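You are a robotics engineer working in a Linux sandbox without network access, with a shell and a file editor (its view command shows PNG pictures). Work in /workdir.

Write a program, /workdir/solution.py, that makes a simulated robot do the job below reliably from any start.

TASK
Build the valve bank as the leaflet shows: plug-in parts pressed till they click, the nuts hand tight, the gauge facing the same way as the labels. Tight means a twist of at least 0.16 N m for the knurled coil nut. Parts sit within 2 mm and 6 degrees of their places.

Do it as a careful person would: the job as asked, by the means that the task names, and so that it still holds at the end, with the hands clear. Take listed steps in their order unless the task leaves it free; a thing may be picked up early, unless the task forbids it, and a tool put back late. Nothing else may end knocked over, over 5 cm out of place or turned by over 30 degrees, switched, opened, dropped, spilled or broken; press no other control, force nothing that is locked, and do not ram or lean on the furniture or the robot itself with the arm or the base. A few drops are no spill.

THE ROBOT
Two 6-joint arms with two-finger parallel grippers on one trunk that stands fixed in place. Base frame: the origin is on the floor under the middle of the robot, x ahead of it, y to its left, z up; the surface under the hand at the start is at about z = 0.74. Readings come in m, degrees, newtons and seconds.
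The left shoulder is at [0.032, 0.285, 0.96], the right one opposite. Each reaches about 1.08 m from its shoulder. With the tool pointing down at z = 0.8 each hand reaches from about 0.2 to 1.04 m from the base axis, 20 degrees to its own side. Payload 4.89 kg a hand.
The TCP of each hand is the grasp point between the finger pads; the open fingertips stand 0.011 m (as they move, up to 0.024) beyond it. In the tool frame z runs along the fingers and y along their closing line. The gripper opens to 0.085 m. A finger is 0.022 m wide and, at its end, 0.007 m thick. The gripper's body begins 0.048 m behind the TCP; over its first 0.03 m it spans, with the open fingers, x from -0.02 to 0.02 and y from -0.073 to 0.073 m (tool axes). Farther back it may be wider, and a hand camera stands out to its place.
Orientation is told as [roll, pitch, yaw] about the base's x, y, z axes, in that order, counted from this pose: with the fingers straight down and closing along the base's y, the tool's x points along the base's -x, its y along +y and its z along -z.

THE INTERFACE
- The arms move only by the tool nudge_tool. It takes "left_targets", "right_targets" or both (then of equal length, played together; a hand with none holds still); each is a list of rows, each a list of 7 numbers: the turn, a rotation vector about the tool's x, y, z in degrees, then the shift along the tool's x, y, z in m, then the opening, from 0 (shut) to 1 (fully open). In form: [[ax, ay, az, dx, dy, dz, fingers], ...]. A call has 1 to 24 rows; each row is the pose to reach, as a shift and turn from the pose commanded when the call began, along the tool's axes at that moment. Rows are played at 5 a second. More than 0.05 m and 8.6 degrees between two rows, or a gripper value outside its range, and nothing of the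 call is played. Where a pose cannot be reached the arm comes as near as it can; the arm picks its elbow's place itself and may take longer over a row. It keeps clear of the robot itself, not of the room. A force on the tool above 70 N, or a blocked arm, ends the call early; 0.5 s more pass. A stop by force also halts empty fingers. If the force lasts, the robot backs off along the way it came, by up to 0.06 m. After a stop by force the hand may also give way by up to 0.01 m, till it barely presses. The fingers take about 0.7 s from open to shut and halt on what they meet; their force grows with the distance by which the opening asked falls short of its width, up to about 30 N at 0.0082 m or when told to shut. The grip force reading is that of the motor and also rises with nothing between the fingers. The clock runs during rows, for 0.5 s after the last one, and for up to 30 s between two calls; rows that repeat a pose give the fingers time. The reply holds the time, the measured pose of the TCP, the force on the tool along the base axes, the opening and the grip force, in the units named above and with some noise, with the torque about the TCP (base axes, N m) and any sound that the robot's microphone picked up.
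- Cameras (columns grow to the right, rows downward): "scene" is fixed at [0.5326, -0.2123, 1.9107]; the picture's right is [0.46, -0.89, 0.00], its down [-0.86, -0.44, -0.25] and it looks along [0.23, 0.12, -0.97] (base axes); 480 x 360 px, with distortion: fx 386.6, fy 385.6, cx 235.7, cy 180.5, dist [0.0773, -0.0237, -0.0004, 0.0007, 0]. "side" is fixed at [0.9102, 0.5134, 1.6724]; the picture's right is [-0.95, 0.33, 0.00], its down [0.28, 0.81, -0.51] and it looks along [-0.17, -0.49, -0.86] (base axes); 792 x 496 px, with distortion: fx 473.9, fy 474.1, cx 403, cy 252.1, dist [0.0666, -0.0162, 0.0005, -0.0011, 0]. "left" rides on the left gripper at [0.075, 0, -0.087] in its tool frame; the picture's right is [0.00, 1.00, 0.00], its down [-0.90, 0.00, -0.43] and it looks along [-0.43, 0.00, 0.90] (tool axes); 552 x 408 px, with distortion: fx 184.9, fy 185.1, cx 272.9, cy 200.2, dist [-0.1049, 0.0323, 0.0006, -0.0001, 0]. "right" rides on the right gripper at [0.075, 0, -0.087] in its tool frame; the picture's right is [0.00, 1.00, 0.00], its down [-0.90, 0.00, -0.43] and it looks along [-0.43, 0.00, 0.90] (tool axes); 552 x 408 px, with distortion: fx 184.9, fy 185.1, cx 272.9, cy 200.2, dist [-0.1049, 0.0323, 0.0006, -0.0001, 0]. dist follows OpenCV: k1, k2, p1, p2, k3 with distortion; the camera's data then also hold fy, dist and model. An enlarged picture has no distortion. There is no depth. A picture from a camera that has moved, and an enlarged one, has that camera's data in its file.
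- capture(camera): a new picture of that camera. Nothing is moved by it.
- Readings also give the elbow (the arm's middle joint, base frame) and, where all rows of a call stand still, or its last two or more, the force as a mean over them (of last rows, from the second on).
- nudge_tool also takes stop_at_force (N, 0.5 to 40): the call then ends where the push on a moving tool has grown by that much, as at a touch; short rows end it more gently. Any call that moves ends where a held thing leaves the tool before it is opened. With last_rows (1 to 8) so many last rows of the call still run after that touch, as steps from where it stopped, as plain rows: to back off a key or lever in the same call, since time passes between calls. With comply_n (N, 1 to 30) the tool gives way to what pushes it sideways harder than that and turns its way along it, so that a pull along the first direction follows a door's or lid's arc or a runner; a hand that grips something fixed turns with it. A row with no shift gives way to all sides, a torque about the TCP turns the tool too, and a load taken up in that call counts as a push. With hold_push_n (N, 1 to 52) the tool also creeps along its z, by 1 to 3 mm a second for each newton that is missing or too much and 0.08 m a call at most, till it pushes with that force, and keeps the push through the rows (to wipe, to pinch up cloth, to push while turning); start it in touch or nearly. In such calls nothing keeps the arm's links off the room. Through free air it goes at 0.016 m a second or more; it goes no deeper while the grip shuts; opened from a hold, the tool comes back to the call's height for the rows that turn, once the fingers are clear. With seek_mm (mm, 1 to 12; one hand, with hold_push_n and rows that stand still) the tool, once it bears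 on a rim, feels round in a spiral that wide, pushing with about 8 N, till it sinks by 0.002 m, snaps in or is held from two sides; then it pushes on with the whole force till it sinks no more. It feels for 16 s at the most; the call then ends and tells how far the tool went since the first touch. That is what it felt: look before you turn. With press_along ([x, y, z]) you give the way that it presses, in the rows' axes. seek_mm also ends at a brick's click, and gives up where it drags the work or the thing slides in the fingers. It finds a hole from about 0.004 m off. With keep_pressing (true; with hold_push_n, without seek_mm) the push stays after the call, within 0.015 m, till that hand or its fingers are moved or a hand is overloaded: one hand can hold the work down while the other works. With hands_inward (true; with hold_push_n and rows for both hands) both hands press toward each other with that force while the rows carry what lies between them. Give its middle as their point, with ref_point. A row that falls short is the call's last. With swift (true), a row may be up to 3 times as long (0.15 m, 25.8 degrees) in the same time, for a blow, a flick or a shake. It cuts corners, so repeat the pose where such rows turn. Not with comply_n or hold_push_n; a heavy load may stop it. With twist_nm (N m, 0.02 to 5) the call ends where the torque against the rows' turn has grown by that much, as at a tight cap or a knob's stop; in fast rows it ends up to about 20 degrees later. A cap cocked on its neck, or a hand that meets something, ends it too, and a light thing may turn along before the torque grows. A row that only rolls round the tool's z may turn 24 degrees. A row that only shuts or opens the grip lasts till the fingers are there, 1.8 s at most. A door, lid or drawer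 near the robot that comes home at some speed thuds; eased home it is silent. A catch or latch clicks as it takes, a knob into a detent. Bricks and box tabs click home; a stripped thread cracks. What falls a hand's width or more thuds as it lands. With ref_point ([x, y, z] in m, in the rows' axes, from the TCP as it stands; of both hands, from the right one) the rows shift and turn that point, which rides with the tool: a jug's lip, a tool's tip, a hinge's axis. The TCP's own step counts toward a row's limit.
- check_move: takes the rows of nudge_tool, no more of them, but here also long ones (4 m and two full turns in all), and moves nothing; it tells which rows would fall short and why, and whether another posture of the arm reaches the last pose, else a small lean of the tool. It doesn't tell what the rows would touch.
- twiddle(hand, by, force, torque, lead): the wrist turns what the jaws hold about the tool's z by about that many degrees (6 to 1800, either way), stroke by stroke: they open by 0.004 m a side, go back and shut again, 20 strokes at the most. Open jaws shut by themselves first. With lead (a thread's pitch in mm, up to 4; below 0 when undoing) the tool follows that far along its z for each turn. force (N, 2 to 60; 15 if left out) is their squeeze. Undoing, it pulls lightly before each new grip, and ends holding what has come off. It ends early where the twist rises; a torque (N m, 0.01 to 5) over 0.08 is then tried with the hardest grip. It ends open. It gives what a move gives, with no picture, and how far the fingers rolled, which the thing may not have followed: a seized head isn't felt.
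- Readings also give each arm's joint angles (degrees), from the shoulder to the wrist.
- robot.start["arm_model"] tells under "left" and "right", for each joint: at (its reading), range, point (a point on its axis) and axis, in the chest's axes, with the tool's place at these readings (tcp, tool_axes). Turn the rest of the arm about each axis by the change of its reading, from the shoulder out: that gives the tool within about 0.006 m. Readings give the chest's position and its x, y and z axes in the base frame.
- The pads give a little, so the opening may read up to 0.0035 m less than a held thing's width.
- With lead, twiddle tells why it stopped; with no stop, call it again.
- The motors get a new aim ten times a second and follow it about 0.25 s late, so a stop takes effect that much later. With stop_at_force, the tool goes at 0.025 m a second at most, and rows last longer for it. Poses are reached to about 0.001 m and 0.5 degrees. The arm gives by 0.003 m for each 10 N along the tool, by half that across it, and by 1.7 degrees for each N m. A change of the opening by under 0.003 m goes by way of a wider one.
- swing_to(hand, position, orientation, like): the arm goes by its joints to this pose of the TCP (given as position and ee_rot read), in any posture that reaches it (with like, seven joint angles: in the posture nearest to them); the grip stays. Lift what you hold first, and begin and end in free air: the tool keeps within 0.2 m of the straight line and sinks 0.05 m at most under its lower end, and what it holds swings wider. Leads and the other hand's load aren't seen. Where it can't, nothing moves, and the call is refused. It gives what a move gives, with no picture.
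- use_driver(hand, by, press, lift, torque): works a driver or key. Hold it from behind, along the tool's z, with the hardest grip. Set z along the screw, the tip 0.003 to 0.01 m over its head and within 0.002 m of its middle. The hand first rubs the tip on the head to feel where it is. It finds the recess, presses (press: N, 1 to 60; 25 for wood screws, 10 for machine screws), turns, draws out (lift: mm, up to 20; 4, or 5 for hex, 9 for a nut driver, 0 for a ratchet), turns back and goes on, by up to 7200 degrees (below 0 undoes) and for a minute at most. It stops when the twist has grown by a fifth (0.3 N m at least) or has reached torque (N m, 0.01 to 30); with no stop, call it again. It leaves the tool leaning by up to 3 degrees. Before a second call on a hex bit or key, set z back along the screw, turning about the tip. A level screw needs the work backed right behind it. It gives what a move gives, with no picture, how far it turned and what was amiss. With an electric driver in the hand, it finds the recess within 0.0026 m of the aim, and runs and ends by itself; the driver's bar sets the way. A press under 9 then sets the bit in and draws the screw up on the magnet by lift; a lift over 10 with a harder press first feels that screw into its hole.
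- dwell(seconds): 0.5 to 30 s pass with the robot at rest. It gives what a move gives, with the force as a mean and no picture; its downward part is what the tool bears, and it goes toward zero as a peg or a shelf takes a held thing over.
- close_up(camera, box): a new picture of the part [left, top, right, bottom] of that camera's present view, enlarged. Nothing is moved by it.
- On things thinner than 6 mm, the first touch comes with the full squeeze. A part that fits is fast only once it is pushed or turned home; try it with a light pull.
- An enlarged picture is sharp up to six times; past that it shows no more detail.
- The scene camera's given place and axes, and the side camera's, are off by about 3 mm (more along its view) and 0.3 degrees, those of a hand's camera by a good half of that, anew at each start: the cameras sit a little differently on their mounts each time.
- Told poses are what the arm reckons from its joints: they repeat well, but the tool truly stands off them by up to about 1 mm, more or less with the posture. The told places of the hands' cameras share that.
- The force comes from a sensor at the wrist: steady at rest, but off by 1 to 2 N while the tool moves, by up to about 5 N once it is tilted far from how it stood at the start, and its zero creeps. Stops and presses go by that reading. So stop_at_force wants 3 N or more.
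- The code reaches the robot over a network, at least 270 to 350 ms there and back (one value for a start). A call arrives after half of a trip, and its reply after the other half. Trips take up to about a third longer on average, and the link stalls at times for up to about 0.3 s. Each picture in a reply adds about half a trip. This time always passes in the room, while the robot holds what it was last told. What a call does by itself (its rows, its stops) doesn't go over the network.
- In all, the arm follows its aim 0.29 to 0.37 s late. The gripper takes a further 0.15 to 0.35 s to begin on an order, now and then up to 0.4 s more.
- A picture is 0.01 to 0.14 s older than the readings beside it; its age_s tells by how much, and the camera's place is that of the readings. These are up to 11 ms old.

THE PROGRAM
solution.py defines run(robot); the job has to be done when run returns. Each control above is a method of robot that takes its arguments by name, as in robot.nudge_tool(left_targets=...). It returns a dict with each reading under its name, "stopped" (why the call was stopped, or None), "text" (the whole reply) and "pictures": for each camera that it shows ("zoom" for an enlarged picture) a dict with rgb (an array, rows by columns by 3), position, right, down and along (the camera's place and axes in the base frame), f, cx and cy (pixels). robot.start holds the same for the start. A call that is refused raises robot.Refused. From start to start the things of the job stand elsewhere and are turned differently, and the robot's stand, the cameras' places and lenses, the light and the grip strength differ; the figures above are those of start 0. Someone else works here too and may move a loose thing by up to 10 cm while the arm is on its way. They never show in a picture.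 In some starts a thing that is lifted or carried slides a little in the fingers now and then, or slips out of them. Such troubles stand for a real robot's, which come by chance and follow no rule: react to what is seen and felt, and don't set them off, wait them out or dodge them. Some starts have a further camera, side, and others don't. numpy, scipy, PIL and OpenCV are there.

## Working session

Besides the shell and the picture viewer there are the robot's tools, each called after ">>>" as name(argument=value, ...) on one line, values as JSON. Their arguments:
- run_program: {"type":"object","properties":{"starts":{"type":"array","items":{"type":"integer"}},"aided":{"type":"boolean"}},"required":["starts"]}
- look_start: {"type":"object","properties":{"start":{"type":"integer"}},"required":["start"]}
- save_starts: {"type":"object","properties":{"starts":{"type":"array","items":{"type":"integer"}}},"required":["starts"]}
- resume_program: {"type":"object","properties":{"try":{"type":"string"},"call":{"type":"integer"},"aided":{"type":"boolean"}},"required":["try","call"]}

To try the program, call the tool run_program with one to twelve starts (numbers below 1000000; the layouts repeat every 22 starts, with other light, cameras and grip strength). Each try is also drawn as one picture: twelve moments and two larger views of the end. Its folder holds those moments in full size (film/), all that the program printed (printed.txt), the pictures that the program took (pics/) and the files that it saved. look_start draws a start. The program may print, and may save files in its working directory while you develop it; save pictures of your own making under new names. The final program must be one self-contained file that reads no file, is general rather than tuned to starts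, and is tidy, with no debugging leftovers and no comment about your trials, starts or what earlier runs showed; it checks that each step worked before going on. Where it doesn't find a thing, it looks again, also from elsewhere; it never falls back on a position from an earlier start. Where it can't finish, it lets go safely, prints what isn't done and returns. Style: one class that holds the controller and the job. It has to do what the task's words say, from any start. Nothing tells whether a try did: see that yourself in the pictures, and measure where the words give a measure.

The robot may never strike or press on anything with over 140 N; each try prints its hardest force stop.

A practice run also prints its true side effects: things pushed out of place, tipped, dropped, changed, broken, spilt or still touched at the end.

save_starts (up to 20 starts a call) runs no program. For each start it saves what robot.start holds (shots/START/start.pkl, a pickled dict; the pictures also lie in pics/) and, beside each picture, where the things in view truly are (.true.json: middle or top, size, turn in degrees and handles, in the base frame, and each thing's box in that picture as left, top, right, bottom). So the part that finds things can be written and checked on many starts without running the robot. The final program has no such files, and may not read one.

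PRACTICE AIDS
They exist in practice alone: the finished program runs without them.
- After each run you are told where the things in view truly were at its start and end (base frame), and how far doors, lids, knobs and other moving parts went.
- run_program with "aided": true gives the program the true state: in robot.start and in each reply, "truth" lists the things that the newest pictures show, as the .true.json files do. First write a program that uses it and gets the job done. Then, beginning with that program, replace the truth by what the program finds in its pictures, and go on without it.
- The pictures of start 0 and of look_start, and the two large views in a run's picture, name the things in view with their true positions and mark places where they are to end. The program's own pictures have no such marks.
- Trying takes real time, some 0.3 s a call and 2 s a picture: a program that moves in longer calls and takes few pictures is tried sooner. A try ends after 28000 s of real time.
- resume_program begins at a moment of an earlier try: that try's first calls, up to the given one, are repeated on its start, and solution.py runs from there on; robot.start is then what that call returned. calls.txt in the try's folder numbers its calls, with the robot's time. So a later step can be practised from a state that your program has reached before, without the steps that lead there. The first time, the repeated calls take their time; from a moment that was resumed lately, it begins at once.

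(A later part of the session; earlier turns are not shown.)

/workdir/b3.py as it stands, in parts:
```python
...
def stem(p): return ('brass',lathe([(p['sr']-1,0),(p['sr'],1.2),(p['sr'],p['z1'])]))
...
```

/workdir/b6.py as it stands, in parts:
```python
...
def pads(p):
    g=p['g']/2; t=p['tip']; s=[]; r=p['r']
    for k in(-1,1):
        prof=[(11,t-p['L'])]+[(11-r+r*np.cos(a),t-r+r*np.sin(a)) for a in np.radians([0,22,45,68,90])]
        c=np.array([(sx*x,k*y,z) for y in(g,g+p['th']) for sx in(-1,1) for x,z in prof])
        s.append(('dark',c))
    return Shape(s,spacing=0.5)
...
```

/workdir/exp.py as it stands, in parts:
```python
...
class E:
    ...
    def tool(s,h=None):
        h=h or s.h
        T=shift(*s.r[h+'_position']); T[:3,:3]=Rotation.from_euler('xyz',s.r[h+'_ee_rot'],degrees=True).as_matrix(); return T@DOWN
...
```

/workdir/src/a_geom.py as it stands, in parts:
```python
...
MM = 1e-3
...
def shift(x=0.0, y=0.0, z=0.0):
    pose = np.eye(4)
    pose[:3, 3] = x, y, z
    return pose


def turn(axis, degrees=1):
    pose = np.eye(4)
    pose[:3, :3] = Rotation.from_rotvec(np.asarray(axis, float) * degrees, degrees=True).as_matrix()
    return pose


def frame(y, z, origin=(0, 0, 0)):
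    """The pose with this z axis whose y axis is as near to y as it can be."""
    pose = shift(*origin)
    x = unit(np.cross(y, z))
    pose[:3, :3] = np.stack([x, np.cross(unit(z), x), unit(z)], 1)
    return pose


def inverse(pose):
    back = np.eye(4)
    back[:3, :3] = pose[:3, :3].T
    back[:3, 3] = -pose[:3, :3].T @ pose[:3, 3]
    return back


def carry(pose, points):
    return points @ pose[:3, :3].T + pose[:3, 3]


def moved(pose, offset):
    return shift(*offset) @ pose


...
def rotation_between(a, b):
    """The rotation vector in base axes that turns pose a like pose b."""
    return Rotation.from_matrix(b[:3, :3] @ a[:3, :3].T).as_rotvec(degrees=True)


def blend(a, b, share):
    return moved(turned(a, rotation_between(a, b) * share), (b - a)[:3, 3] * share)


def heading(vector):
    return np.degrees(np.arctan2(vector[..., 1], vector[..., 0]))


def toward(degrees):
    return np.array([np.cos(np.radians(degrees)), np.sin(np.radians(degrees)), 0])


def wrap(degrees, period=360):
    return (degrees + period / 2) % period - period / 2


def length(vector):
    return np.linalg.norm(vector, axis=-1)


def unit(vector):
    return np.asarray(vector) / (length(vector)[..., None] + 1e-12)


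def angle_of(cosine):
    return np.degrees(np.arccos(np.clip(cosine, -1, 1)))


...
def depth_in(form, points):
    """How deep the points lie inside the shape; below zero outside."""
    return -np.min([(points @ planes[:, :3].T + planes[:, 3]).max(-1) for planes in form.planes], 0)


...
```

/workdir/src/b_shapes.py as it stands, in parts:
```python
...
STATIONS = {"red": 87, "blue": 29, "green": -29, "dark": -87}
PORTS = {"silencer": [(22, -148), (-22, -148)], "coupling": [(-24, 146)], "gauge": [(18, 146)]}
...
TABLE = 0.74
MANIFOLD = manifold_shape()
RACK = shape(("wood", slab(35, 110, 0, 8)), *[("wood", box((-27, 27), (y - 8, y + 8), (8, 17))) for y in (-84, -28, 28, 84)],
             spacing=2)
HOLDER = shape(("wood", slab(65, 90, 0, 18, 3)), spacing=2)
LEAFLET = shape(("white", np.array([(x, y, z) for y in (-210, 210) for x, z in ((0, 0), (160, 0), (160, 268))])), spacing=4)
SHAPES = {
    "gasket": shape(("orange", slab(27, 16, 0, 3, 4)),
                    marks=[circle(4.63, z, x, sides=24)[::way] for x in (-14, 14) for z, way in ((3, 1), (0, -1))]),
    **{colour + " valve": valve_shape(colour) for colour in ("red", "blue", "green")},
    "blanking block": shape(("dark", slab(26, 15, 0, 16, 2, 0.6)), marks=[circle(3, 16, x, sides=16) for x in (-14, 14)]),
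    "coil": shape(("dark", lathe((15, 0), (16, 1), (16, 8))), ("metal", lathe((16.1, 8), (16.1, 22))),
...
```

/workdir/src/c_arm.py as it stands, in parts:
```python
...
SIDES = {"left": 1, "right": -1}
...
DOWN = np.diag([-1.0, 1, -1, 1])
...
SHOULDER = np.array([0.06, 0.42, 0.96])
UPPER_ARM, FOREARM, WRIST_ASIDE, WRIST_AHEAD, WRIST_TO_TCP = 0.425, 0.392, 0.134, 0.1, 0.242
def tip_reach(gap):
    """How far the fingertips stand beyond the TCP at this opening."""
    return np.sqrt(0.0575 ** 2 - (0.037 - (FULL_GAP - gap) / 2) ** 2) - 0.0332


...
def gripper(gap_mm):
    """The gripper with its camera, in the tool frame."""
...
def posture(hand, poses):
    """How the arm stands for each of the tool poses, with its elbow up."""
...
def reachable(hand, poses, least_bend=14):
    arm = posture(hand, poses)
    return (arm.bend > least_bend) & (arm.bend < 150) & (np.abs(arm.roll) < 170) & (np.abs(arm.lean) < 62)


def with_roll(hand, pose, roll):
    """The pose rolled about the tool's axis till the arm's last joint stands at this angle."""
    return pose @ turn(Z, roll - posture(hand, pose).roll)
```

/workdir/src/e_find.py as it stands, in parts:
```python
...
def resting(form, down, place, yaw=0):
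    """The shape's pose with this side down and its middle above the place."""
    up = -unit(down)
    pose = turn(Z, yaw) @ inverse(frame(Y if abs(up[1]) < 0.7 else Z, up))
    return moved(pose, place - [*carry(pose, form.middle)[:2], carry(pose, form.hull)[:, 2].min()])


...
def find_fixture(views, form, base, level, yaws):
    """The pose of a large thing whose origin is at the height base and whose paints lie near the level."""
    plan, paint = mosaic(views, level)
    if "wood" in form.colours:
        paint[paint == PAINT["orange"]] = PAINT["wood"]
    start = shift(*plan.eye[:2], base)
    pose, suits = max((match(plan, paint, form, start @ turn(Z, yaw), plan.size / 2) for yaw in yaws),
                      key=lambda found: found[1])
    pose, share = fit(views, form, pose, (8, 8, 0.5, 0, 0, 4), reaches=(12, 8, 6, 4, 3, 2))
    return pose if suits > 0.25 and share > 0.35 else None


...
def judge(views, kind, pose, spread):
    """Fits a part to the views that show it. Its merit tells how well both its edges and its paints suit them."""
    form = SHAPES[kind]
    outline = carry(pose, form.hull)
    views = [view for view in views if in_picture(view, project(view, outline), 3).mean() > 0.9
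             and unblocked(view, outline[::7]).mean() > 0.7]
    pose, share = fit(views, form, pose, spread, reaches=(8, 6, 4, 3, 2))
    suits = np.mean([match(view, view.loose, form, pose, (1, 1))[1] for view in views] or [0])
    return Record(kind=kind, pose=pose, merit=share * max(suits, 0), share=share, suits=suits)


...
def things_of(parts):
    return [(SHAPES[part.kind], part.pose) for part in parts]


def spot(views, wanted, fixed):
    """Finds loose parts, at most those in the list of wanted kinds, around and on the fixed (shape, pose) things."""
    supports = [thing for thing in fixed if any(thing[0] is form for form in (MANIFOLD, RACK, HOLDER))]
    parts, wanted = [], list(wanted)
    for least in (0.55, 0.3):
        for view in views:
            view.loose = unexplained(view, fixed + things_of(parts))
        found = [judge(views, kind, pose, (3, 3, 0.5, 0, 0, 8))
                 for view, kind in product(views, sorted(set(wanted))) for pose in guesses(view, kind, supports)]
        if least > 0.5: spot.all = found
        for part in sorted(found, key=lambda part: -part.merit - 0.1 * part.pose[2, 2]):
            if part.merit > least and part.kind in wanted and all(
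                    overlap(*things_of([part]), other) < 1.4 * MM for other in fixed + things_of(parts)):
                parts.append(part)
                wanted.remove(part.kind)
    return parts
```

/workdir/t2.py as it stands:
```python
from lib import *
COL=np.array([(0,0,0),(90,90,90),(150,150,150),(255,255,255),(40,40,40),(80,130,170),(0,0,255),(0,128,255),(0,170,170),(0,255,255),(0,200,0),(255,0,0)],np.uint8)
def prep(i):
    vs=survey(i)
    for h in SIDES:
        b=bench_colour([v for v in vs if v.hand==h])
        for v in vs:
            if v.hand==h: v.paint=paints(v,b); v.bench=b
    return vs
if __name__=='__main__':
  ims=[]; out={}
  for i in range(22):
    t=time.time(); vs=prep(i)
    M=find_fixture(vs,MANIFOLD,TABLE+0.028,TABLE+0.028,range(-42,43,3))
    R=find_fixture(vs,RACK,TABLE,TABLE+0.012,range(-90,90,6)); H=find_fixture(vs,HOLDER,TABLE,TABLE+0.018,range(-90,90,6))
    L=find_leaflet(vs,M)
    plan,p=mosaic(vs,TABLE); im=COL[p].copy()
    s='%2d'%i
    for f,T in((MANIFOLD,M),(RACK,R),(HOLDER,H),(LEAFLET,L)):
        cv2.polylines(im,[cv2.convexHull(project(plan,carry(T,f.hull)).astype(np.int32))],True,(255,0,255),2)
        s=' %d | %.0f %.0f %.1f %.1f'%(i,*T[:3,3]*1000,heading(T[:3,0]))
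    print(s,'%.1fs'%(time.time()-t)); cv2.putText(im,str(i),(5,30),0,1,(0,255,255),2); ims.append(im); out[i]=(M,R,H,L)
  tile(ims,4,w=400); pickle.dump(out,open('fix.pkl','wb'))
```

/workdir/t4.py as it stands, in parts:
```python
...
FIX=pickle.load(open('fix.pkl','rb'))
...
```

```bash
cd /workdir && python3 - <<'E'
s=open('src/e_find.py').read()
s=s.replace("merit=share * max(suits, 0), share","merit=share ** 1.5 * max(suits, 0) ** 0.5, share")
s=s.replace("(3, 3, 0.5, 0, 0, 8)","(3, 3, 0, 0, 0, 8)")
s=s.replace("(8, 8, 0.5, 0, 0, 4)","(8, 8, 0, 0, 0, 4)")
open('src/e_find.py','w').write(s)
E
cat > src/c_kinds.py <<'E'


# ---------------------------------------------------------------- how the parts lie and how they are held

def grips(closings, width, height, reach, leans, cost=0, aside=0, x=0):
    """Ways to hold a part, as tool poses in its frame.

    The fingers close along one of the closings on the point at this height and reach so far beyond it. They come from
    above, leaning about the closing line; a leaning finger's lower corner is moved aside, toward the point.
    """
    made = []
    for closing, lean in product([way * closing for closing in closings for way in (1, -1)],
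                                 sorted({way * lean for lean in leans for way in (1, -1)})):
        centre = frame(closing, closing[2] * closing - Z, (x * MM, 0, height * MM)) @ turn(Y, lean)
        offset = shift(-aside * MM * np.clip(lean / 20, -1, 1), 0, reach * MM - tip_reach(width * MM))
        made.append(Record(pose=centre @ offset, centre=centre, width=width * MM, cost=cost))
    return made


def stem_grips(width):
    return grips(ROUND, width, 27, 7, LEANS[:5]) + grips(ROUND, width, 29, 4.5, (36, 45, 54, 135), 0.3, -6.5)


def diameters(*slopes):
    return [turn(X, way * slope)[:3, 1] for slope in slopes for way in (1, -1)]


ROUND = [toward(angle) for angle in range(0, 180, 15)]
LEANS = (0, 6, 12, 20, 28, 36, 45, 54)
STANDS, LIES = (-Z, 1), (Y, 360)
VALVE = Record(rests=[(-Z, 180), LIES], symmetry=180, entry=8 * MM, clicks=True,
               grips=grips([Y], 30, 19, 7, LEANS) + grips([Y], 30, 22, 6, LEANS[:3], 0.15) + grips(ROUND, 10, 45, 6, LEANS, 1))
KINDS = {
    "gasket": Record(paints=["orange"], rests=[(-Z, 180)], symmetry=180, entry=11 * MM, clicks=False,
                     grips=grips([Y], 32, 1.5, 2.5, LEANS[:3]) + grips([Y], 32, 1.5, 1, [0], 0.5)),
    **{colour + " valve": Record(paints=[colour], **vars(VALVE)) for colour in ("red", "blue", "green")},
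    "blanking block": Record(paints=["dark"], rests=[(-Z, 180), LIES, (X, 360)], symmetry=180, entry=8 * MM, clicks=True,
                             grips=[grip for closing, width in ((Y, 30), (X, 52))
                                    for grip in grips([closing], width, 9, 5, LEANS + (135,), aside=6)]),
    "coil": Record(paints=["dark"], rests=[STANDS, LIES], symmetry=15, entry=41 * MM, clicks=False,
                   grips=grips(ROUND, 32, 18, 7, LEANS)),
    "nut": Record(paints=["yellow"], rests=[STANDS, LIES], symmetry=15, entry=11 * MM, clicks=False,
                  grips=grips(ROUND, 25.6, 7.5, 4.5, LEANS, aside=6.5)),
    "silencer": Record(paints=["orange"], rests=[STANDS, LIES], symmetry=60, entry=11 * MM, clicks=True,
                       grips=stem_grips(14.9)),
    "coupling": Record(paints=["red"], rests=[STANDS, LIES, (Z, 1)], symmetry=60, entry=11 * MM, clicks=True,
                       grips=stem_grips(14.3)),
    "gauge": Record(paints=["white", "dark"], symmetry=360, entry=11 * MM, clicks=True,
                    rests=[(X, 360), (-X, 360), ((0, 0.91, -0.42), 360), ((0, -0.91, -0.42), 360)],
                    grips=grips(diameters(0, 15, 25, 35), 41.8, 42, 5, (36, 45, 54, 63, 75, 90), x=2.8)
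                    + grips([X], 21.8, 42, 8, LEANS + (65,), x=2.8)),
}
STEPS = [(kind, shift(x * MM, y * MM, z * MM) @ turn(Z, yaw)) for kinds, places, z, yaw in [
    (["gasket"] * 4, [(0, y) for y in STATIONS.values()], 0, 0),
    (["red valve", "blue valve", "green valve", "blanking block"], [(0, y) for y in STATIONS.values()], 3, 0),
    (["coil"] * 3, [(0, y) for y in STATIONS.values()], 29, 0),
    (["nut"] * 3, [(0, y) for y in STATIONS.values()], 59, 0),
    (["silencer", "silencer", "coupling"], PORTS[:3], -11, 30),
    (["gauge"], PORTS[3:], -11, 0)] for kind, (x, y) in zip(kinds, places)]
E
sed -i 's/^PORTS = .*/PORTS = [(22, -148), (-22, -148), (-24, 146), (18, 146)]/' src/b_shapes.py
cat > src/f_plan.py <<'E'


# ---------------------------------------------------------------- keeping clear of things

MAP_CORNER, MAP_SIZE = np.array([0.4, -1.0]), np.array([1000, 1750])
FITS = [Record(room=9, slack=6 * MM, cost=0), Record(room=5, slack=5 * MM, cost=0.15),
        Record(room=3, slack=3.5 * MM, cost=0.45), Record(room=1, slack=2 * MM, cost=1.3)]
TRAVEL_ROOM, ARM_RADIUS = 15, 45
HOVER = 0.045
ROW_SHIFT, ROW_TURN = 0.04, 8


def cells(points):
    return np.clip(np.round((points[..., :2] - MAP_CORNER) / MM).astype(int), 0, MAP_SIZE - 1)


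def height_maps(things):
    """For each margin in mm, the height in each 1 mm cell of the (shape, pose) things widened by that margin."""
    heights = np.full(MAP_SIZE, TABLE, np.float32)
    for form, pose in things:
        extra = 8 * MM if form is LEAFLET else 0
        for corners, planes in zip(form.corners, form.planes):
            corners, planes = carry(pose, corners), planes @ inverse(pose)
            low, high = cells(corners.min(0) - extra), cells(corners.max(0) + extra) + 1
            places = np.mgrid[low[0]:high[0], low[1]:high[1]].transpose(1, 2, 0) * MM + MAP_CORNER
            rise = np.where(np.abs(planes[:, 2]) < 1e-4, 1e-4, planes[:, 2])
            levels = (extra - places @ planes[:, :2].T - planes[:, 3]) / rise
            top, window = levels[..., rise > 0].min(-1), heights[low[0]:high[0], low[1]:high[1]]
            np.maximum(window, top, out=window, where=top >= levels[..., rise < 0].max(-1))
    maps, reached = {0: heights}, 0
    for room in sorted([tier.room for tier in FITS] + [TRAVEL_ROOM, ARM_RADIUS]):
        outline = cv2.MORPH_RECT if room == ARM_RADIUS else cv2.MORPH_ELLIPSE
        maps[room] = cv2.dilate(maps[reached], cv2.getStructuringElement(outline, (2 * (room - reached) + 1,) * 2))
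        reached = room
    return maps


def height_over(heights, points):
    return points[..., 2] - heights[tuple(np.moveaxis(cells(points), -1, 0))]


@lru_cache(maxsize=None)
def gripper_points(gap_mm):
    form = gripper(gap_mm)
    return np.vstack([form.hull, form.points[::2], form.skin])


def arm_clear(maps, hand, pose):
    arm = posture(hand, pose)
    forearm_end = arm.knuckle + WRIST_ASIDE * arm.outer
    links = [(arm.wrist + 0.04 * pose[:3, 2], arm.wrist - 0.03 * pose[:3, 2]), (arm.wrist, arm.knuckle - 0.03 * arm.outward),
             (arm.knuckle, forearm_end + 0.03 * arm.outer), (forearm_end, arm.elbow)]
    return height_over(maps[ARM_RADIUS], np.vstack([np.linspace(a, b, 8) for a, b in links])).min() > (ARM_RADIUS + 10) * MM


def hand_clear(maps, pose, gap, room):
    """Whether the gripper has that much room beside it, and beneath all but its fingers."""
    points = gripper_points(round(gap / MM))
    beneath = np.where(points[:, 2] > tip_reach(gap) - 0.03, 0, room * MM)
    return (height_over(maps[room], carry(pose, points)) > beneath).all()


def way_out(pose):
    """The steepest way up that runs along the finger pads."""
    return unit(Z - pose[2, 1] * pose[:3, 1])


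def best_fit(maps, hand, poses, width):
    """The roomiest of the FITS with which the fingers can open at all these tool poses and leave the first."""
    poses = [*poses, moved(poses[0], 0.02 * way_out(poses[0]))]
    if all(arm_clear(maps, hand, pose) for pose in poses):
        for tier in FITS:
            if all(hand_clear(maps, pose, gap, tier.room) for pose in poses for gap in (width + 2 * tier.slack, width)):
                return tier
    return None


def straight(a, b, step=ROW_SHIFT, degrees=ROW_TURN):
    """The poses after a on the straight way to b."""
    count = int(max(length((b - a)[:3, 3]) / step, length(rotation_between(a, b)) / degrees)) + 1
    return [blend(a, b, share) for share in np.arange(1, count + 1) / count]


def glide(hand, a, b):
    """Like straight, but the way round that the arm's last joint allows."""
    rolls = posture(hand, np.array([a, b])).roll

    def poses(count):
        return [with_roll(hand, frame(Y, (a + (b - a) * share)[:3, 2], (a + (b - a) * share)[:3, 3]),
                          np.interp(share, (0, 1), rolls)) for share in np.linspace(0, 1, count + 1)]

    rough = poses(8)
    turning = max(length(rotation_between(*pair)) for pair in zip(rough, rough[1:])) * 8
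    return poses(int(max(length((b - a)[:3, 3]) / ROW_SHIFT, turning / ROW_TURN) * 1.05) + 1)[1:]


def route(maps, hand, start, goal, gap, load=np.zeros((0, 3))):
    """A free way for the tool: up, across over all loose things and down. load holds points of what it carries."""
    points = np.vstack([gripper_points(round(gap / MM)), load])
    lowest = TABLE + (0.08 if length((goal - start)[:2, 3]) > 0.03 else 0)

    def via(end, level, inward):
        return moved(end, Z * max(level - carry(end, points)[:, 2].min(), 0) - inward * posture(hand, end).ahead)

    def free(poses, room, beneath):
        return reachable(hand, np.array(poses), 7).all() and all(
            height_over(maps[room], carry(pose, points)).min() > beneath and arm_clear(maps, hand, pose) for pose in poses)

    @lru_cache(maxsize=None)
    def leaves(number, level, inward):
        end = (start, goal)[number]
        above = via(end, level, inward)
        return free([above], TRAVEL_ROOM, 0.01) and (not inward or free(straight(end, above, 5 * MM), 3, 0))

    pulls = (0, 0.02, 0.05, 0.1, 0.2)
    for level, first, second in sorted(product(lowest + np.arange(0, 0.25, 0.015), pulls, pulls), key=sum):
        if leaves(0, level, first) and leaves(1, level, second):
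            a, b = via(start, level, first), via(goal, level, second)
            across = glide(hand, a, b)
            if free(across + [blend(p, q, 0.5) for p, q in zip([a] + across, across)], TRAVEL_ROOM, 0.01):
                return [*straight(start, a), a, *across, b, *straight(b, goal)]
    return None


# ---------------------------------------------------------------- planning a part's way to its place

def free_places(maps, area):
    """A few places within the area's corners with room to set a part down, those that both arms reach first."""
    inside = cv2.fillConvexPoly(np.zeros(MAP_SIZE, np.uint8), cv2.convexHull(cells(area)[:, ::-1].astype(np.int32)), 1)
    room = cv2.distanceTransform(np.uint8(maps[0] < TABLE + MM), cv2.DIST_L2, 3)[::10, ::10] * MM
    inland = cv2.distanceTransform(inside, cv2.DIST_L2, 3)[::10, ::10] * MM
    places = np.indices(room.shape).transpose(1, 2, 0) * 0.01 + MAP_CORNER
    left, right = (np.maximum(length(places - SHOULDER[:2] * [1, side]) - 0.85, 0) for side in SIDES.values())
    merit = np.where((room > 0.045) & (inland > 0), np.minimum(room, 0.08) + np.minimum(inland, 0.05) - right - left / 2, -np.inf)
    chosen = []
    while len(chosen) < 5 and np.isfinite(merit.max()):
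        chosen.append(places[np.unravel_index(merit.argmax(), merit.shape)])
        merit[length(places - chosen[-1]) < 0.08] = -np.inf
    return [np.array([*place, TABLE]) for place in chosen]


def stopovers(kind, places):
    """The poses in which a part may be set down on its way, and how much each is to be shunned."""
    shunned = {"coil": [0, None], "nut": [0, None], "silencer": [1, 0.5], "coupling": [1, 0.5, 1], "gauge": [0, None, 1, 1]}
    return [Record(pose=resting(SHAPES[kind], down, place, yaw), cost=cost + 0.03 * number, seat=False)
            for (down, period), cost in zip(KINDS[kind].rests, shunned.get(kind, [0, 0.3, 0.3])) if cost is not None
            for number, place in enumerate(places) for yaw in range(0, period, 20)]


def seatings(kind, seat):
    """The poses in which a part may be let go at its seat."""
    lift = {"gasket": 2 * MM, "nut": 8 * MM}.get(kind, 0)
    return [Record(pose=seat @ shift(z=lift) @ turn(Z, yaw), cost=0, seat=True) for yaw in range(0, 360, KINDS[kind].symmetry)]


def likenesses(part):
    """The poses that the part could equally be said to have."""
    poses = [part.pose]
    if part.kind in ("gasket", "coil", "nut"):
        middle = SHAPES[part.kind].middle
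        poses.append(part.pose @ shift(*middle) @ turn(X, 180) @ shift(*-middle))
    if abs(part.pose[2, 2]) < 0.7 and KINDS[part.kind].symmetry < 90:
        poses = [pose @ turn(Z, wrap(np.degrees(np.arctan2(pose[2, 1], pose[2, 0])), 15)) for pose in poses]
    return [Record(pose=pose, cost=0, seat=False) for pose in poses]


def stroke(kind, stop):
    """The poses that the part takes in the fingers at this stop: a nut is given its first turn on the stem."""
    return [stop.pose @ turn(Z, -angle) for angle in ((0, 30, 60, 90) if stop.seat and kind == "nut" else (0,))]


def grip_costs(kind, stop, hand, tool):
    """How much each grip is to be shunned at a stop, before the things around are reckoned with."""
    choices = KINDS[kind].grips
    tools = np.array(stroke(kind, stop))[:, None] @ np.array([grip.pose for grip in choices])
    raised = shift(z=HOVER + stop.seat * KINDS[kind].entry / 2) @ tools[:1]
    both = np.concatenate([tools, raised])
    tilt, arm = angle_of(-tools[0, :, 2, 2]), posture(hand, both)
    costs = stop.cost + (tilt / 45) ** 2 * (1 if stop.seat else 0.5) + np.array([grip.cost for grip in choices]) / 2
    costs += (np.maximum(1 - arm.bend.min(0) / 32, 0) + 0.1 * (arm.roll[0] / 90) ** 2 + 0.2 * (arm.lean[0] / 45) ** 2)
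    if tool is not None:
        costs += 0.001 * angle_of((tools[0, :, :3, 1] @ tool[:3, 1])) + 0.1 * (length(tools[0, :, :3, 3] - tool[:3, 3]) > 0.08)
    level = stop.seat or np.abs(tools[0, :, 2, 1]) < 0.22
    return np.where(reachable(hand, both).all(0) & (tilt < 58) & level, costs, np.inf)


def plan(maps, part, goals, between, tools):
    """The first move on the best way that brings a part to one of the goals, by way of the stops between if need be.

    Grips are tested against the things around only once they lie on the best way. tools holds each hand's pose.
    """
    starts, choices, form = likenesses(part), KINDS[part.kind].grips, SHAPES[part.kind]
    stops, hands = starts + between + goals, list(SIDES)
    costs = np.array([np.concatenate([grip_costs(part.kind, stop, hand, tools[hand] if number < len(starts) else None)
                                      for hand in hands]) for number, stop in enumerate(stops)], np.float32)
    fits = {}
    for _ in range(4000):
        reached = np.where(np.arange(len(stops)) < len(starts), 0, np.inf).astype(np.float32)
        layers = []
        for _ in range(4):
            holding = reached[:, None] + costs
            arriving = holding.min(0) + costs + 1
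            reached = arriving.min(1)
            layers.append((holding, arriving, reached[-len(goals):].min()))
            if min(layer[2] for layer in layers) <= reached.min() + 1:
                break
        last = int(np.argmin([layer[2] for layer in layers]))
        if np.isinf(layers[last][2]):
            return None
        target, moves = len(stops) - len(goals) + layers[last][1][-len(goals):].min(1).argmin(), []
        for holding, arriving, _ in layers[last::-1]:
            hold = arriving[target].argmin()
            moves.insert(0, (holding[:, hold].argmin(), hold, target))
            target = moves[0][0]
        untested = [(stop, hold) for source, hold, target in moves for stop in (source, target) if (stop, hold) not in fits]
        for stop, hold in untested:
            grip = choices[hold % len(choices)]
            poses = [pose @ grip.pose for pose in stroke(part.kind, stops[stop])]
            fits[stop, hold] = best_fit(maps, hands[hold // len(choices)], poses, grip.width)
            costs[stop, hold] += fits[stop, hold].cost if fits[stop, hold] else np.inf
        if untested:
            continue
        source, hold, target = moves[0]
        hand, grip = hands[hold // len(choices)], choices[hold % len(choices)]
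        ends = [shift(z=HOVER) @ stops[stop].pose @ grip.pose for stop in (source, target)]
        if route(maps, hand, *ends, grip.width, carry(inverse(grip.pose), form.skin)):
            return Record(part=part, hand=hand, grip=grip, source=stops[source].pose, target=stops[target], cost=layers[last][2],
                          taking=fits[source, hold].slack, leaving=fits[target, hold].slack, moves=len(moves))
        costs[target, hold] = np.inf
    return None
E
cat > t6.py <<'E'
from t4 import *
PARTS=pickle.load(open('parts.pkl','rb'))
def sim(i):
    t0=time.time(); M=FIX[i][0].copy(); M[2,3]=0.768; fixed=list(zip((MANIFOLD,RACK,HOLDER,LEAFLET),(M,*FIX[i][1:])))
    parts=[Record(kind=k,pose=p) for k,p in PARTS[i]]
    area=np.array([p.pose[:3,3] for p in parts]+[T[:3,3] for _,T in fixed])
    out=''; n=0; tools={h:moved(DOWN,(0.45,0.58*SIDES[h],1.05)) for h in SIDES}
    for kind,seat in STEPS:
        s=''
        for k in range(5):
            ms=[]
            for p in [p for p in parts if p.kind==kind]:
                maps=height_maps(fixed+things_of([q for q in parts if q is not p]))
                m=plan(maps,p,seatings(kind,M@seat),stopovers(kind,free_places(maps,area)),tools)
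                if m: ms.append(m); m.maps=maps
                if m and m.cost<1.7: break
            if not ms: s+='FAIL'; break
            m=min(ms,key=lambda m:m.cost); n+=1
            a,b=m.source@m.grip.pose,m.target.pose@m.grip.pose
            r=route(m.maps,m.hand,tools[m.hand],shift(z=HOVER)@a,m.grip.width+0.01); tools[m.hand]=shift(z=HOVER)@b
            s+='%s%.0f>%.0f%s%s%s '%(m.hand[0].upper(),angle_of(-a[2,2]),angle_of(-b[2,2]),'s' if m.grip.width<0.011 else '','!'*int(m.taking<0.003)+'?'*int(m.leaving<0.003),'' if r else 'NOROUTE')
            m.part.pose=m.target.pose
            if m.target.seat: parts.remove(m.part); fixed.append((SHAPES[kind],M@seat)); break
        if s!='R0>0 ': out+=kind[:3]+':'+s
    print(i,n,'%.0fs'%(time.time()-t0),out,flush=True)
if __name__=='__main__':
    from multiprocessing import Pool
    cv2.setNumThreads(1)
    for k,K in KINDS.items():
        if k in('blue valve','green valve'): continue
        d=[depth_in(SHAPES[k],carry(g.pose,gripper_points(round(g.width*1000)+1))).max()*1000 for g in K.grips]
        print(k,len(d),'%.1f'%max(d),end='; ')
    print()
    ids=[int(a) for a in sys.argv[1:]] or list(range(22))
    with Pool(2) as p: p.map(sim,ids,1)
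E
export OMP_NUM_THREADS=1 OPENBLAS_NUM_THREADS=1; python3 t2.py >/dev/null; python3 t4.py | cut -c1-150 | awk '{printf "%s; ", $0}'; echo
```

```text
0 18 19s 278  | false blanking block 0.25; 1 18 24s 311  | false silencer 0.30; 2 18 26s 277  | false blanking block 0.26; 3 18 35s 325  [gauge 0.85=0.98*0.77 e1 up0.4] | false blanking block 0.33; 4 18 27s 322  | false silencer 0.30; 5 18 26s 316  | false gauge 0.36; 6 18 26s 343  | false silencer 0.27; 7 18 22s 348  | false blanking block 0.19; 8 18 22s 282  | false gauge 0.35; 9 18 25s 342  | false blanking block 0.41; 10 18 23s 309  | false blanking block 0.53; 12 18 17s 280  | false blanking block 0.29; 11 18 27s 367  | false blanking block 0.29; 13 18 21s 283  | false blanking block 0.24; 14 18 22s 332  | false coupling 0.22; 16 18 17s 287  | false coupling 0.14; 15 18 22s 317  | false blanking block 0.23; 18 18 19s 283  | false blanking block 0.52; 17 18 26s 308  | false gauge 0.18; 19 18 25s 374  | false blanking block 0.31; 20 18 23s 316  | false blanking block 0.51; 21 18 24s 312  [silencer 0.95=0.99*0.92 e0 up0.0] | false blanking block 0.28; 
```

```bash
cd /workdir && export OMP_NUM_THREADS=1 OPENBLAS_NUM_THREADS=1; timeout 560 python3 t6.py 0 3
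```

```text
gasket 12 -0.5; red valve 400 -0.5; blanking block 68 -0.5; coil 360 -0.4; nut 360 -0.7; silencer 408 0.3; coupling 408 1.0; gauge 226 -0.4; 
0 17 6s red:L36>36 blu:R12>12 gre:R28>28 bla:FAILcoi:L12>12 coi:L20>20 coi:R28>28 sil:R12>12 gau:R36>58 multiprocessing.pool.RemoteTraceback: 
"""
Traceback (most recent call last):
  File "/workdir/t6.py", line 23, in sim
    if m.target.seat: parts.remove(m.part); fixed.append((SHAPES[kind],M@seat)); break
                      ~~~~~~~~~~~~^^^^^^^^
ValueError: The truth value of an array with more than one element is ambiguous. Use a.any() or a.all()
"""

The above exception was the direct cause of the following exception:

Traceback (most recent call last):
  File "/workdir/t6.py", line 35, in <module>
    with Pool(2) as p: p.map(sim,ids,1)
                       ~~~~~^^^^^^^^^^^
ValueError: The truth value of an array with more than one element is ambiguous. Use a.any() or a.all()
```

```bash
cd /workdir && sed -i 's/parts.remove(m.part)/parts=[q for q in parts if q is not m.part]/' t6.py && export OMP_NUM_THREADS=1 OPENBLAS_NUM_THREADS=1; timeout 570 python3 t6.py
```

```text
gasket 12 -0.5; red valve 400 -0.5; blanking block 68 -0.5; coil 360 -0.4; nut 360 -0.7; silencer 408 0.3; coupling 408 1.0; gauge 226 -0.4; 
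0 17 6s red:L36>36 blu:R12>12 gre:R28>28 bla:FAILcoi:L12>12 coi:L20>20 coi:R28>28 sil:R12>12 gau:R36>58 
1 19 9s gas:FAILred:L28>28s blu:L28>28 gre:L36>36 bla:R6>6 coi:L20>20 coi:R6>6 coi:L0>0 R6>6 nut:L0>0 R12>12 nut:L0>0 R12>12 nut:FAILcou:R28>28 gau:R36>58 
2 20 7s gas:FAILred:R12>12 blu:L28>28 gre:L36>36 coi:L20>20 coi:R12>12 coi:R12>12 nut:L0>0 R12>12 nut:L0>0 R12>12 nut:L6>6 R6>6 cou:R12>12 gau:R36>58 
3 18 7s gas:FAILred:R28>28s blu:R28>28 gre:L36>36 bla:R0>0! R6>6 coi:L20>20 coi:R12>12 coi:R20>20 nut:R12>12 nut:R12>12 nut:L12>12 R6>6 sil:R36>36 cou:R12>12 gau:FAIL
4 17 5s blu:R12>12 gre:L36>36 bla:R6>6 coi:R20>20 coi:L20>20 coi:R20>20 nut:R12>12 nut:R12>12 sil:R6>6 gau:FAIL
5 20 6s red:L6>6 blu:L12>12 gre:L28>28 coi:R6>6 coi:L20>20 coi:R20>20 nut:R12>12 nut:L6>6 R0>0 cou:R6>6 gau:R15>15 L36>58 
6 18 8s gas:FAILred:R12>12 blu:L28>28 gre:R20>20s bla:FAILcoi:R12>12 coi:R6>6 coi:L0>0 R6>6 nut:R12>12 nut:L0>0 R12>12 nut:L0>0 R6>6 cou:R28>28 gau:FAIL
7 18 5s red:L12>12 blu:L28>28 gre:R6>6 coi:R28>28 sil:R28>28 cou:R6>6 gau:R36>58 
8 19 6s blu:L36>36s gre:L28>28 bla:R6>6 coi:R6>6 nut:L12>12 nut:R12>12 nut:L0>0 R0>0 cou:R6>6 gau:L36>55 
9 21 7s red:R20>20 blu:R6>6 gre:R6>6 bla:R6>6 coi:L12>12 coi:L12>12 coi:L20>20 nut:R6>6 nut:L0>0 R0>0 nut:L12>12 R0>0 sil:R12>12 gau:R15>15 L36>58 
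10 19 6s red:L20>20s blu:L36>36 gre:R12>12 coi:R6>6 nut:R12>12 sil:R12>12 sil:R12>12 cou:R6>6 gau:R0>0 R36>58 
12 18 5s red:L28>28 blu:L28>28 gre:L36>36 bla:R6>6 coi:R12>12 coi:R12>12 sil:R45>45 gau:R36>58 
11 20 9s gas:FAILred:L20>20 blu:R12>12 gre:R36>36 coi:L20>20 coi:R6>6 coi:R6>6 nut:L0>0 R12>12 nut:L12>12 R12>12 nut:L12>12 R6>6 cou:R12>12 gau:R36>55 
13 18 5s red:L12>12 blu:R12>12 gre:R12>12 coi:L12>12 coi:L20>20 coi:R12>12 nut:R12>12 sil:R6>6 gau:R36>55 
14 18 6s blu:R20>20 gre:L36>36 nut:L12>12 nut:FAILcou:R20>20 gau:R0>0 L36>58 
15 18 5s red:L12>12 blu:R36>36 gre:R12>12 bla:R6>6 coi:R20>20 nut:L12>12 R0>0 gau:FAIL
16 17 6s red:L12>12 blu:L28>28 gre:R36>36 bla:FAILnut:R6>6 nut:FAILcou:R6>6 gau:R15>15 L36>58 
17 18 5s red:R20>20 blu:L28>28 gre:L28>28s coi:R6>6 coi:L20>20 gau:R36>55 
18 19 5s blu:L45>45 gre:L0>0 R12>12 bla:R12>12 R0>0 coi:R12>12 gau:FAIL
19 19 6s red:L36>36 blu:L45>45 gre:R28>28s coi:L20>20 coi:R6>6 nut:R12>12 nut:R6>6 nut:L0>0 R0>0 cou:R6>6 gau:R36>55 
20 16 5s red:L6>6 blu:R36>36 gre:R12>12 coi:R6>6 coi:R12>12 nut:R6>6 nut:FAILcou:R6>6 gau:FAIL
21 19 8s red:L20>20s blu:R12>12 gre:R20>20s bla:R12>12 coi:L12>12 coi:L20>20 nut:L0>0 R0>0 sil:FAILgau:R15>15 L36>55 
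```

```bash
cd /workdir && python3 - <<'E'
s=open('src/c_kinds.py').read()
s=s.replace("grips=grips([Y], 32, 1.5, 2.5, LEANS[:3]) + grips([Y], 32, 1.5, 1, [0], 0.5)),","grips=grips([Y], 32, 1.5, 2.5, [0]) + grips([Y], 32, 1.5, 1, LEANS[:4], 0.3, 6)),")
open('src/c_kinds.py','w').write(s)
s=open('t6.py').read()
s=s.replace("if not ms: s+='FAIL'; break","""if not ms:
                s+='FAIL'; p=[p for p in parts if p.kind==kind][0]; maps=height_maps(fixed+things_of([q for q in parts if q is not p]))
                def feas(stops):
                    o=set()
                    for st in stops:
                        for h in SIDES:
                            for j in np.flatnonzero(np.isfinite(grip_costs(kind,st,h,None)))[:150]:
                                g=KINDS[kind].grips[j]
                                if best_fit(maps,h,[q@g.pose for q in stroke(kind,st)],g.width): o.add((h[0],int(j)))
                    return sorted(o)
                a=feas(likenesses(p)); b=feas(seatings(kind,M@seat)[:2])
                s+='(%s yaw%.0f pick %s seat %s) '%((carry(inverse(M),p.pose[:3,3])*1000).round(),heading(p.pose[:3,2] if p.pose[2,2]<0.9 else p.pose[:3,0]),a if len(a)<8 else len(a),b if len(b)<8 else len(b)); parts=[q for q in parts if q is not p]; fixed.append((SHAPES[kind],M@seat)); break""")
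s=s.replace("if s!='R0>0 ': out+=kind[:3]+':'+s","if s!='R0>0 ' and ('FAIL' in s or 'NOR' in s or not os.environ.get('Q')): out+=kind[:3]+':'+s")
s=s.replace("print(i,n,","out and print(i,(M[:2,3]*1000).round(),n,")
open('t6.py','w').write(s)
E
export OMP_NUM_THREADS=1 OPENBLAS_NUM_THREADS=1; Q=1 timeout 570 python3 t6.py 0 1 2 3 4 6 11 14 15 16 18 20 21
```

```text
gasket 16 -0.5; red valve 400 -0.5; blanking block 68 -0.5; coil 360 -0.4; nut 360 -0.7; silencer 408 0.3; coupling 408 1.0; gauge 226 -0.4; 
0 [ 851. -170.] 17 7s bla:FAIL([102.  74. -28.] yaw7 pick [] seat 18) 
1 [ 900. -120.] 20 10s nut:FAIL([168. 393. -28.] yaw-0 pick [] seat 67) 
3 [ 901. -120.] 19 7s gau:FAIL([-210. -301.  -25.] yaw40 pick 14 seat 35) 
4 [ 850. -171.] 17 5s gau:FAIL([   6. -245.  -14.] yaw169 pick [] seat 48) 
6 [ 900. -121.] 18 9s gas:FAIL([-170.  -64.  -11.] yaw-3 pick [('l', 5), ('l', 12), ('r', 5), ('r', 12)] seat [('r', 4), ('r', 6), ('r', 11), ('r', 13)]) bla:FAIL([112. -71. -28.] yaw150 pick [] seat 18) gau:FAIL([ 196. -395.  -14.] yaw65 pick [] seat 35) 
14 [ 849. -171.] 18 7s nut:FAIL([182. 376. -28.] yaw-0 pick [] seat 137) 
15 [ 851. -171.] 18 6s gau:FAIL([ 114. -177.  -14.] yaw-12 pick [] seat 47) 
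18 [ 851. -220.] 19 6s gau:FAIL([103.  -3. -14.] yaw63 pick [] seat 48) 
16 [ 850. -170.] 17 8s bla:FAIL([ 230. -308.  -28.] yaw24 pick [] seat 16) nut:FAIL([220. 289. -28.] yaw-1 pick [] seat 137) 
20 [ 850. -121.] 16 7s nut:FAIL([183. 362. -28.] yaw-0 pick [] seat 157) gau:FAIL([ 105. -114.  -14.] yaw-35 pick [] seat 50) 
21 [ 850. -170.] 19 9s sil:FAIL([ -78. -328.  -20.] yaw177 pick [('r', 223)] seat 175) 
```

```bash
cd /workdir && sed -i 's/offset = shift(-aside \* MM/offset = shift(aside * MM/' src/c_kinds.py; export OMP_NUM_THREADS=1 OPENBLAS_NUM_THREADS=1; Q=1 timeout 570 python3 t6.py
```

```text
gasket 16 -0.5; red valve 400 -0.5; blanking block 68 -0.5; coil 360 -0.4; nut 360 -0.7; silencer 408 0.9; coupling 408 1.5; gauge 226 -0.4; 
0 [ 851. -170.] 17 7s bla:FAIL([102.  74. -28.] yaw7 pick [] seat 52) 
3 [ 901. -120.] 19 7s gau:FAIL([-210. -301.  -25.] yaw40 pick 14 seat 35) 
4 [ 850. -171.] 17 5s gau:FAIL([   6. -245.  -14.] yaw169 pick [] seat 48) 
6 [ 900. -121.] 19 7s gau:FAIL([ 196. -395.  -14.] yaw65 pick [] seat 35) 
15 [ 851. -171.] 17 5s gau:FAIL([ 114. -177.  -14.] yaw-12 pick [] seat 47) 
18 [ 851. -220.] 18 5s gau:FAIL([103.  -3. -14.] yaw63 pick [] seat 48) 
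20 [ 850. -121.] 17 6s gau:FAIL([ 105. -114.  -14.] yaw-35 pick [] seat 50) 
```

```bash
cd /workdir && python3 - <<'E'
s=open('src/c_kinds.py').read()
a=s.index('def grips'); b=s.index('ROUND =')
s=s[:a]+'''def grips(closings, width, point, reach, leans, cost=0, aside=0, approach=-Z):
    """Ways to hold a part, as tool poses in its frame.

    The fingers close along one of the closings on the point and reach so far beyond it. They come along the approach,
    leaning about the closing line; a leaning finger's lower corner is moved aside, toward the point.
    """
    made = []
    for closing, lean in product([way * closing for closing in closings for way in (1, -1)],
                                 sorted({way * lean for lean in leans for way in (1, -1)})):
        centre = frame(closing, approach, point * MM) @ turn(Y, lean)
        offset = shift(aside * MM * np.clip(lean / 20, -1, 1), 0, reach * MM - tip_reach(width * MM))
        made.append(Record(pose=centre @ offset, centre=centre, width=width * MM, cost=cost))
    return made


def stem_grips(width, height):
    return (grips(ROUND, width, height * Z, 7, LEANS[:3]) + grips(ROUND, width, height * Z, 5, LEANS[3:5])
            + grips(ROUND, width, (height + 1) * Z, 4, LEANS[5:], 0.3)
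            + grips(ROUND, width, (height + 2) * Z, 4.5, (36, 45, 135), 0.4, -6.5))


def gauge_grips():
    centre, diameters = 2.8 * X + 42 * Z, [turn(X, slope)[:3, 1] for slope in (0, 15, -15, 25, -25, 35, -35)]
    return (grips(diameters, 41.8, centre, 5, (0, 12, 24, 36, 45, 54), approach=X)
            + grips(diameters[:3], 41.8, centre, 5, (0, 24, 45), approach=-X)
            + grips([X], 21.8, centre, 8, LEANS + (65, 90))
            + grips([Z], 62.9, 31.4 * Z, 7, (0, 12, 24), 0.5, approach=X))


'''+s[b:]
s=s.replace("grips([Y], 30, 19, 7, LEANS) + grips([Y], 30, 22, 6, LEANS[:3], 0.15) + grips(ROUND, 10, 45, 6, LEANS, 1))","grips([Y], 30, 19 * Z, 7, LEANS) + grips([Y], 30, 22 * Z, 6, LEANS[:3], 0.15)\n               + grips(ROUND, 10, 45 * Z, 6, LEANS, 1))")
s=s.replace("32, 1.5, 2.5","32, 1.5 * Z, 2.5").replace("32, 1.5, 1,","32, 1.5 * Z, 1,").replace("width, 9, 5,","width, 9 * Z, 5,").replace("32, 18, 7","32, 18 * Z, 7").replace("25.6, 7.5,","25.6, 7.5 * Z,")
s=s.replace("stem_grips(14.9)","stem_grips(14.9, 27)").replace("stem_grips(14.3)","stem_grips(14.3, 28.5)")
a=s.index("grips=grips(diameters(0"); b=s.index("}\nSTEPS")
s=s[:a]+"grips=gauge_grips()),\n"+s[b:]
open('src/c_kinds.py','w').write(s)
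E
cat > t7.py <<'E'
from t6 import *
def world(i,upto):
    M=FIX[i][0].copy(); M[2,3]=0.768; fixed=list(zip((MANIFOLD,RACK,HOLDER,LEAFLET),(M,*FIX[i][1:])))
    area=np.array([p[:3,3] for k,p in PARTS[i]]+[T[:3,3] for _,T in fixed])
    return M,fixed+[(SHAPES[k],M@s) for k,s in STEPS[:upto]],area
if __name__=='__main__':
  for i in (3,0,10,5,19):
    M,fixed,area=world(i,17); maps=height_maps(fixed); seat=M@STEPS[17][1]; pl=free_places(maps,area)
    tools={h:moved(DOWN,(0.45,0.58*SIDES[h],1.05)) for h in SIDES}; s=''
    for down,_ in KINDS['gauge'].rests[1:]:
      for yaw in (0,130):
        p=Record(kind='gauge',pose=resting(SHAPES['gauge'],down,pl[1],yaw)); s+='| '
        holes=[Record(pose=seat@shift(z=0.005)@turn(Z,y),cost=0.5,seat=False,hole=True) for y in range(15,360,15)]
        for k in range(5):
            m=plan(maps,p,seatings('gauge',seat),stopovers('gauge',pl)+holes,tools)
            if not m: s+='FAIL '; break
            a,b=m.source@m.grip.pose,m.target.pose@m.grip.pose
            s+='%s%.0f>%.0f%s '%(m.hand[0].upper(),angle_of(-a[2,2]),angle_of(-b[2,2]),'h'*hasattr(m.target,'hole')); p.pose=m.target.pose
            if m.target.seat: break
    print(i,s)
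E
export OMP_NUM_THREADS=1 OPENBLAS_NUM_THREADS=1; Q=1 timeout 400 python3 t6.py 0 3 4 6 15 18 20 21; python3 t7.py
```

```text
gasket 16 -0.5; red valve 400 -0.5; blanking block 68 -0.5; coil 360 -0.4; nut 360 -0.7; silencer 504 0.9; coupling 504 1.5; gauge 232 0.6; 
0 [ 851. -170.] 17 7s bla:FAIL([102.  74. -28.] yaw7 pick [] seat 52) 
3 [ 901. -120.] 19 9s gau:FAIL([-210. -301.  -25.] yaw40 pick 16 seat 35) 
6 [ 900. -121.] 19 8s gau:FAIL([ 196. -395.  -14.] yaw65 pick [] seat 35) 
3 | FAIL | FAIL | L45>20h L54>36 L36>55 | R45>20h L54>36 L36>55 | L29>36 | L29>36 
0 | FAIL | FAIL | L29>36h R12>12 | R53>12 | L45>20 | L37>28 
10 | FAIL | FAIL | R45>20 | R53>12 | L37>28 | L37>28 
5 | FAIL | FAIL | L29>36h R20>20 | R45>20 | L45>20 | L45>20 
19 | FAIL | FAIL | L29>36h R28>28 | R37>28 | L29>36 | L29>36 
```

```bash
cd /workdir && grep -h "heard" runs/0{07,08,09,10,11}*/printed.txt | sed -e 's/right joints allow[^|]*\]//' | cut -c1-330 | head -5; grep -h "twist\|against" runs/01[012]*/printed.txt | cut -c1-420 | sed -n 1,2p; python3 - <<'E'
import pickle
s=pickle.load(open('shots/3/start.pkl','rb'))
print({k:v for k,v in s['pictures']['left'].items() if k!='rgb'}); print([k for k in s])
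E
ls runs/009_start4 | head -20 | tr '\n' ' '; head -c 600 runs/009_start4/calls.txt
```

```text
move t 89.2 p [850.9 -83.3 801.8] [0.0, 0.5, 0.2] F [-0.4, -0.9, 11.0] T [-0.03, -0.02, 0.04] gap 0.03 21.5  heard: snap {'heard': 'snap'}
move t 392.6 p [ 850.3 -257.4  798.6] [0.0, 0.0, -0.5] F [0.7, -0.8, -0.2] T [0.08, -0.02, 0.12] gap 0.03 22.1 heard: snap | stopped in row 1 (right hand): FORCE {'heard': 'snap'}
move t 442.6 p [ 828.5 -318.5  800.3] [-0.4, -0.4, 0.0] F [0.0, -0.3, -0.6] T [0.08, 0.07, 0.05] gap 0.0148 21.9 heard: snap | stopped in row 1 (right hand): FORCE {'heard': 'snap'}
turn t 445.2 p [ 828.6 -318.7  800.3] [-0.4, -0.4, -10.0] F [0.1, -0.2, -0.5] T [0.02, 0.0, 0.01] gap 0.0148 21.6 heard: pop {'heard': 'pop'}
move t 449.4 p [ 828.5 -318.5  800.3] [-0.4, -0.4, -0.1] F [-0.4, -0.1, 2.5] T [0.1, 0.1, 0.03] gap 0.0148 21.5 heard: snap {'heard': 'snap'}
twist t 368.4 p [850.5 -83.2 851.6] [0.0, -0.2, -2.7] F [0.4, -0.8, -0.1] T [0.12, 0.06, -0.13] gap 0.026 21.5 stopped in row 6 (right hand): the torque grew by the amount asked; the commanded pose is now the measured one 
{'position': array([0.6152, 0.3464, 1.09  ]), 'right': array([ 4.e-04,  1.e+00, -8.e-04]), 'down': array([ 0.9026, -0.    ,  0.4305]), 'along': array([ 4.305e-01, -9.000e-04, -9.026e-01]), 'f': 184.9, 'cx': 272.9, 'cy': 200.2, 'fy': 185.1, 'dist': array([-1.049e-01,  3.230e-02,  6.000e-04, -1.000e-04,  0.000e+00]), 'model': 'radial', 'age_s': 0.03}
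['stopped', 'text', 'time', 'left_position', 'left_ee_rot', 'left_wrist_force', 'left_ft_torque', 'left_finger_gap', 'left_gripper_force', 'left_joint angles', 'left_elbow', 'right_position', 'right_ee_rot', 'right_wrist_force', 'right_ft_torque', 'right_finger_gap', 'right_gripper_force', 'right_joint angles', 'right_elbow', 'chest position', 'chest axes', 'pictures', 'arm_model']
calls.txt film film.png o001_coil.png o002_coil.png o003_coil.png o004_coil.png o005_coil.png o006_nut.png o007_nut.png o008_nut.png o009_nut.png o010_nut.png o011_nut.png o012_nut.png o013_nut.png pics printed.txt solution.py 1 1.9 s nudge_tool
2 5.1 s nudge_tool
3 6.4 s dwell
4 6.7 s close_up
5 9.4 s nudge_tool
6 9.7 s close_up
7 12.4 s nudge_tool
8 12.8 s close_up
9 15.9 s nudge_tool
10 16.2 s close_up
11 17.6 s nudge_tool
12 19.4 s nudge_tool
13 19.7 s close_up
14 21.5 s nudge_tool
15 22.7 s nudge_tool
16 22.9 s close_up
17 25.4 s nudge_tool
18 25.8 s close_up
19 27.1 s nudge_tool
20 28.3 s nudge_tool
21 29.5 s nudge_tool
22 31.1 s nudge_tool
23 32.7 s nudge_tool
24 33.9 s nudge_tool
25 34.1 s close_up
26 38.2 s nudge_tool
27 38.5 s close_up
28 39.9 s nudge_tool
29 41.7 s nudge_tool
30 42.0 s close_up
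31 43.8 s 
```

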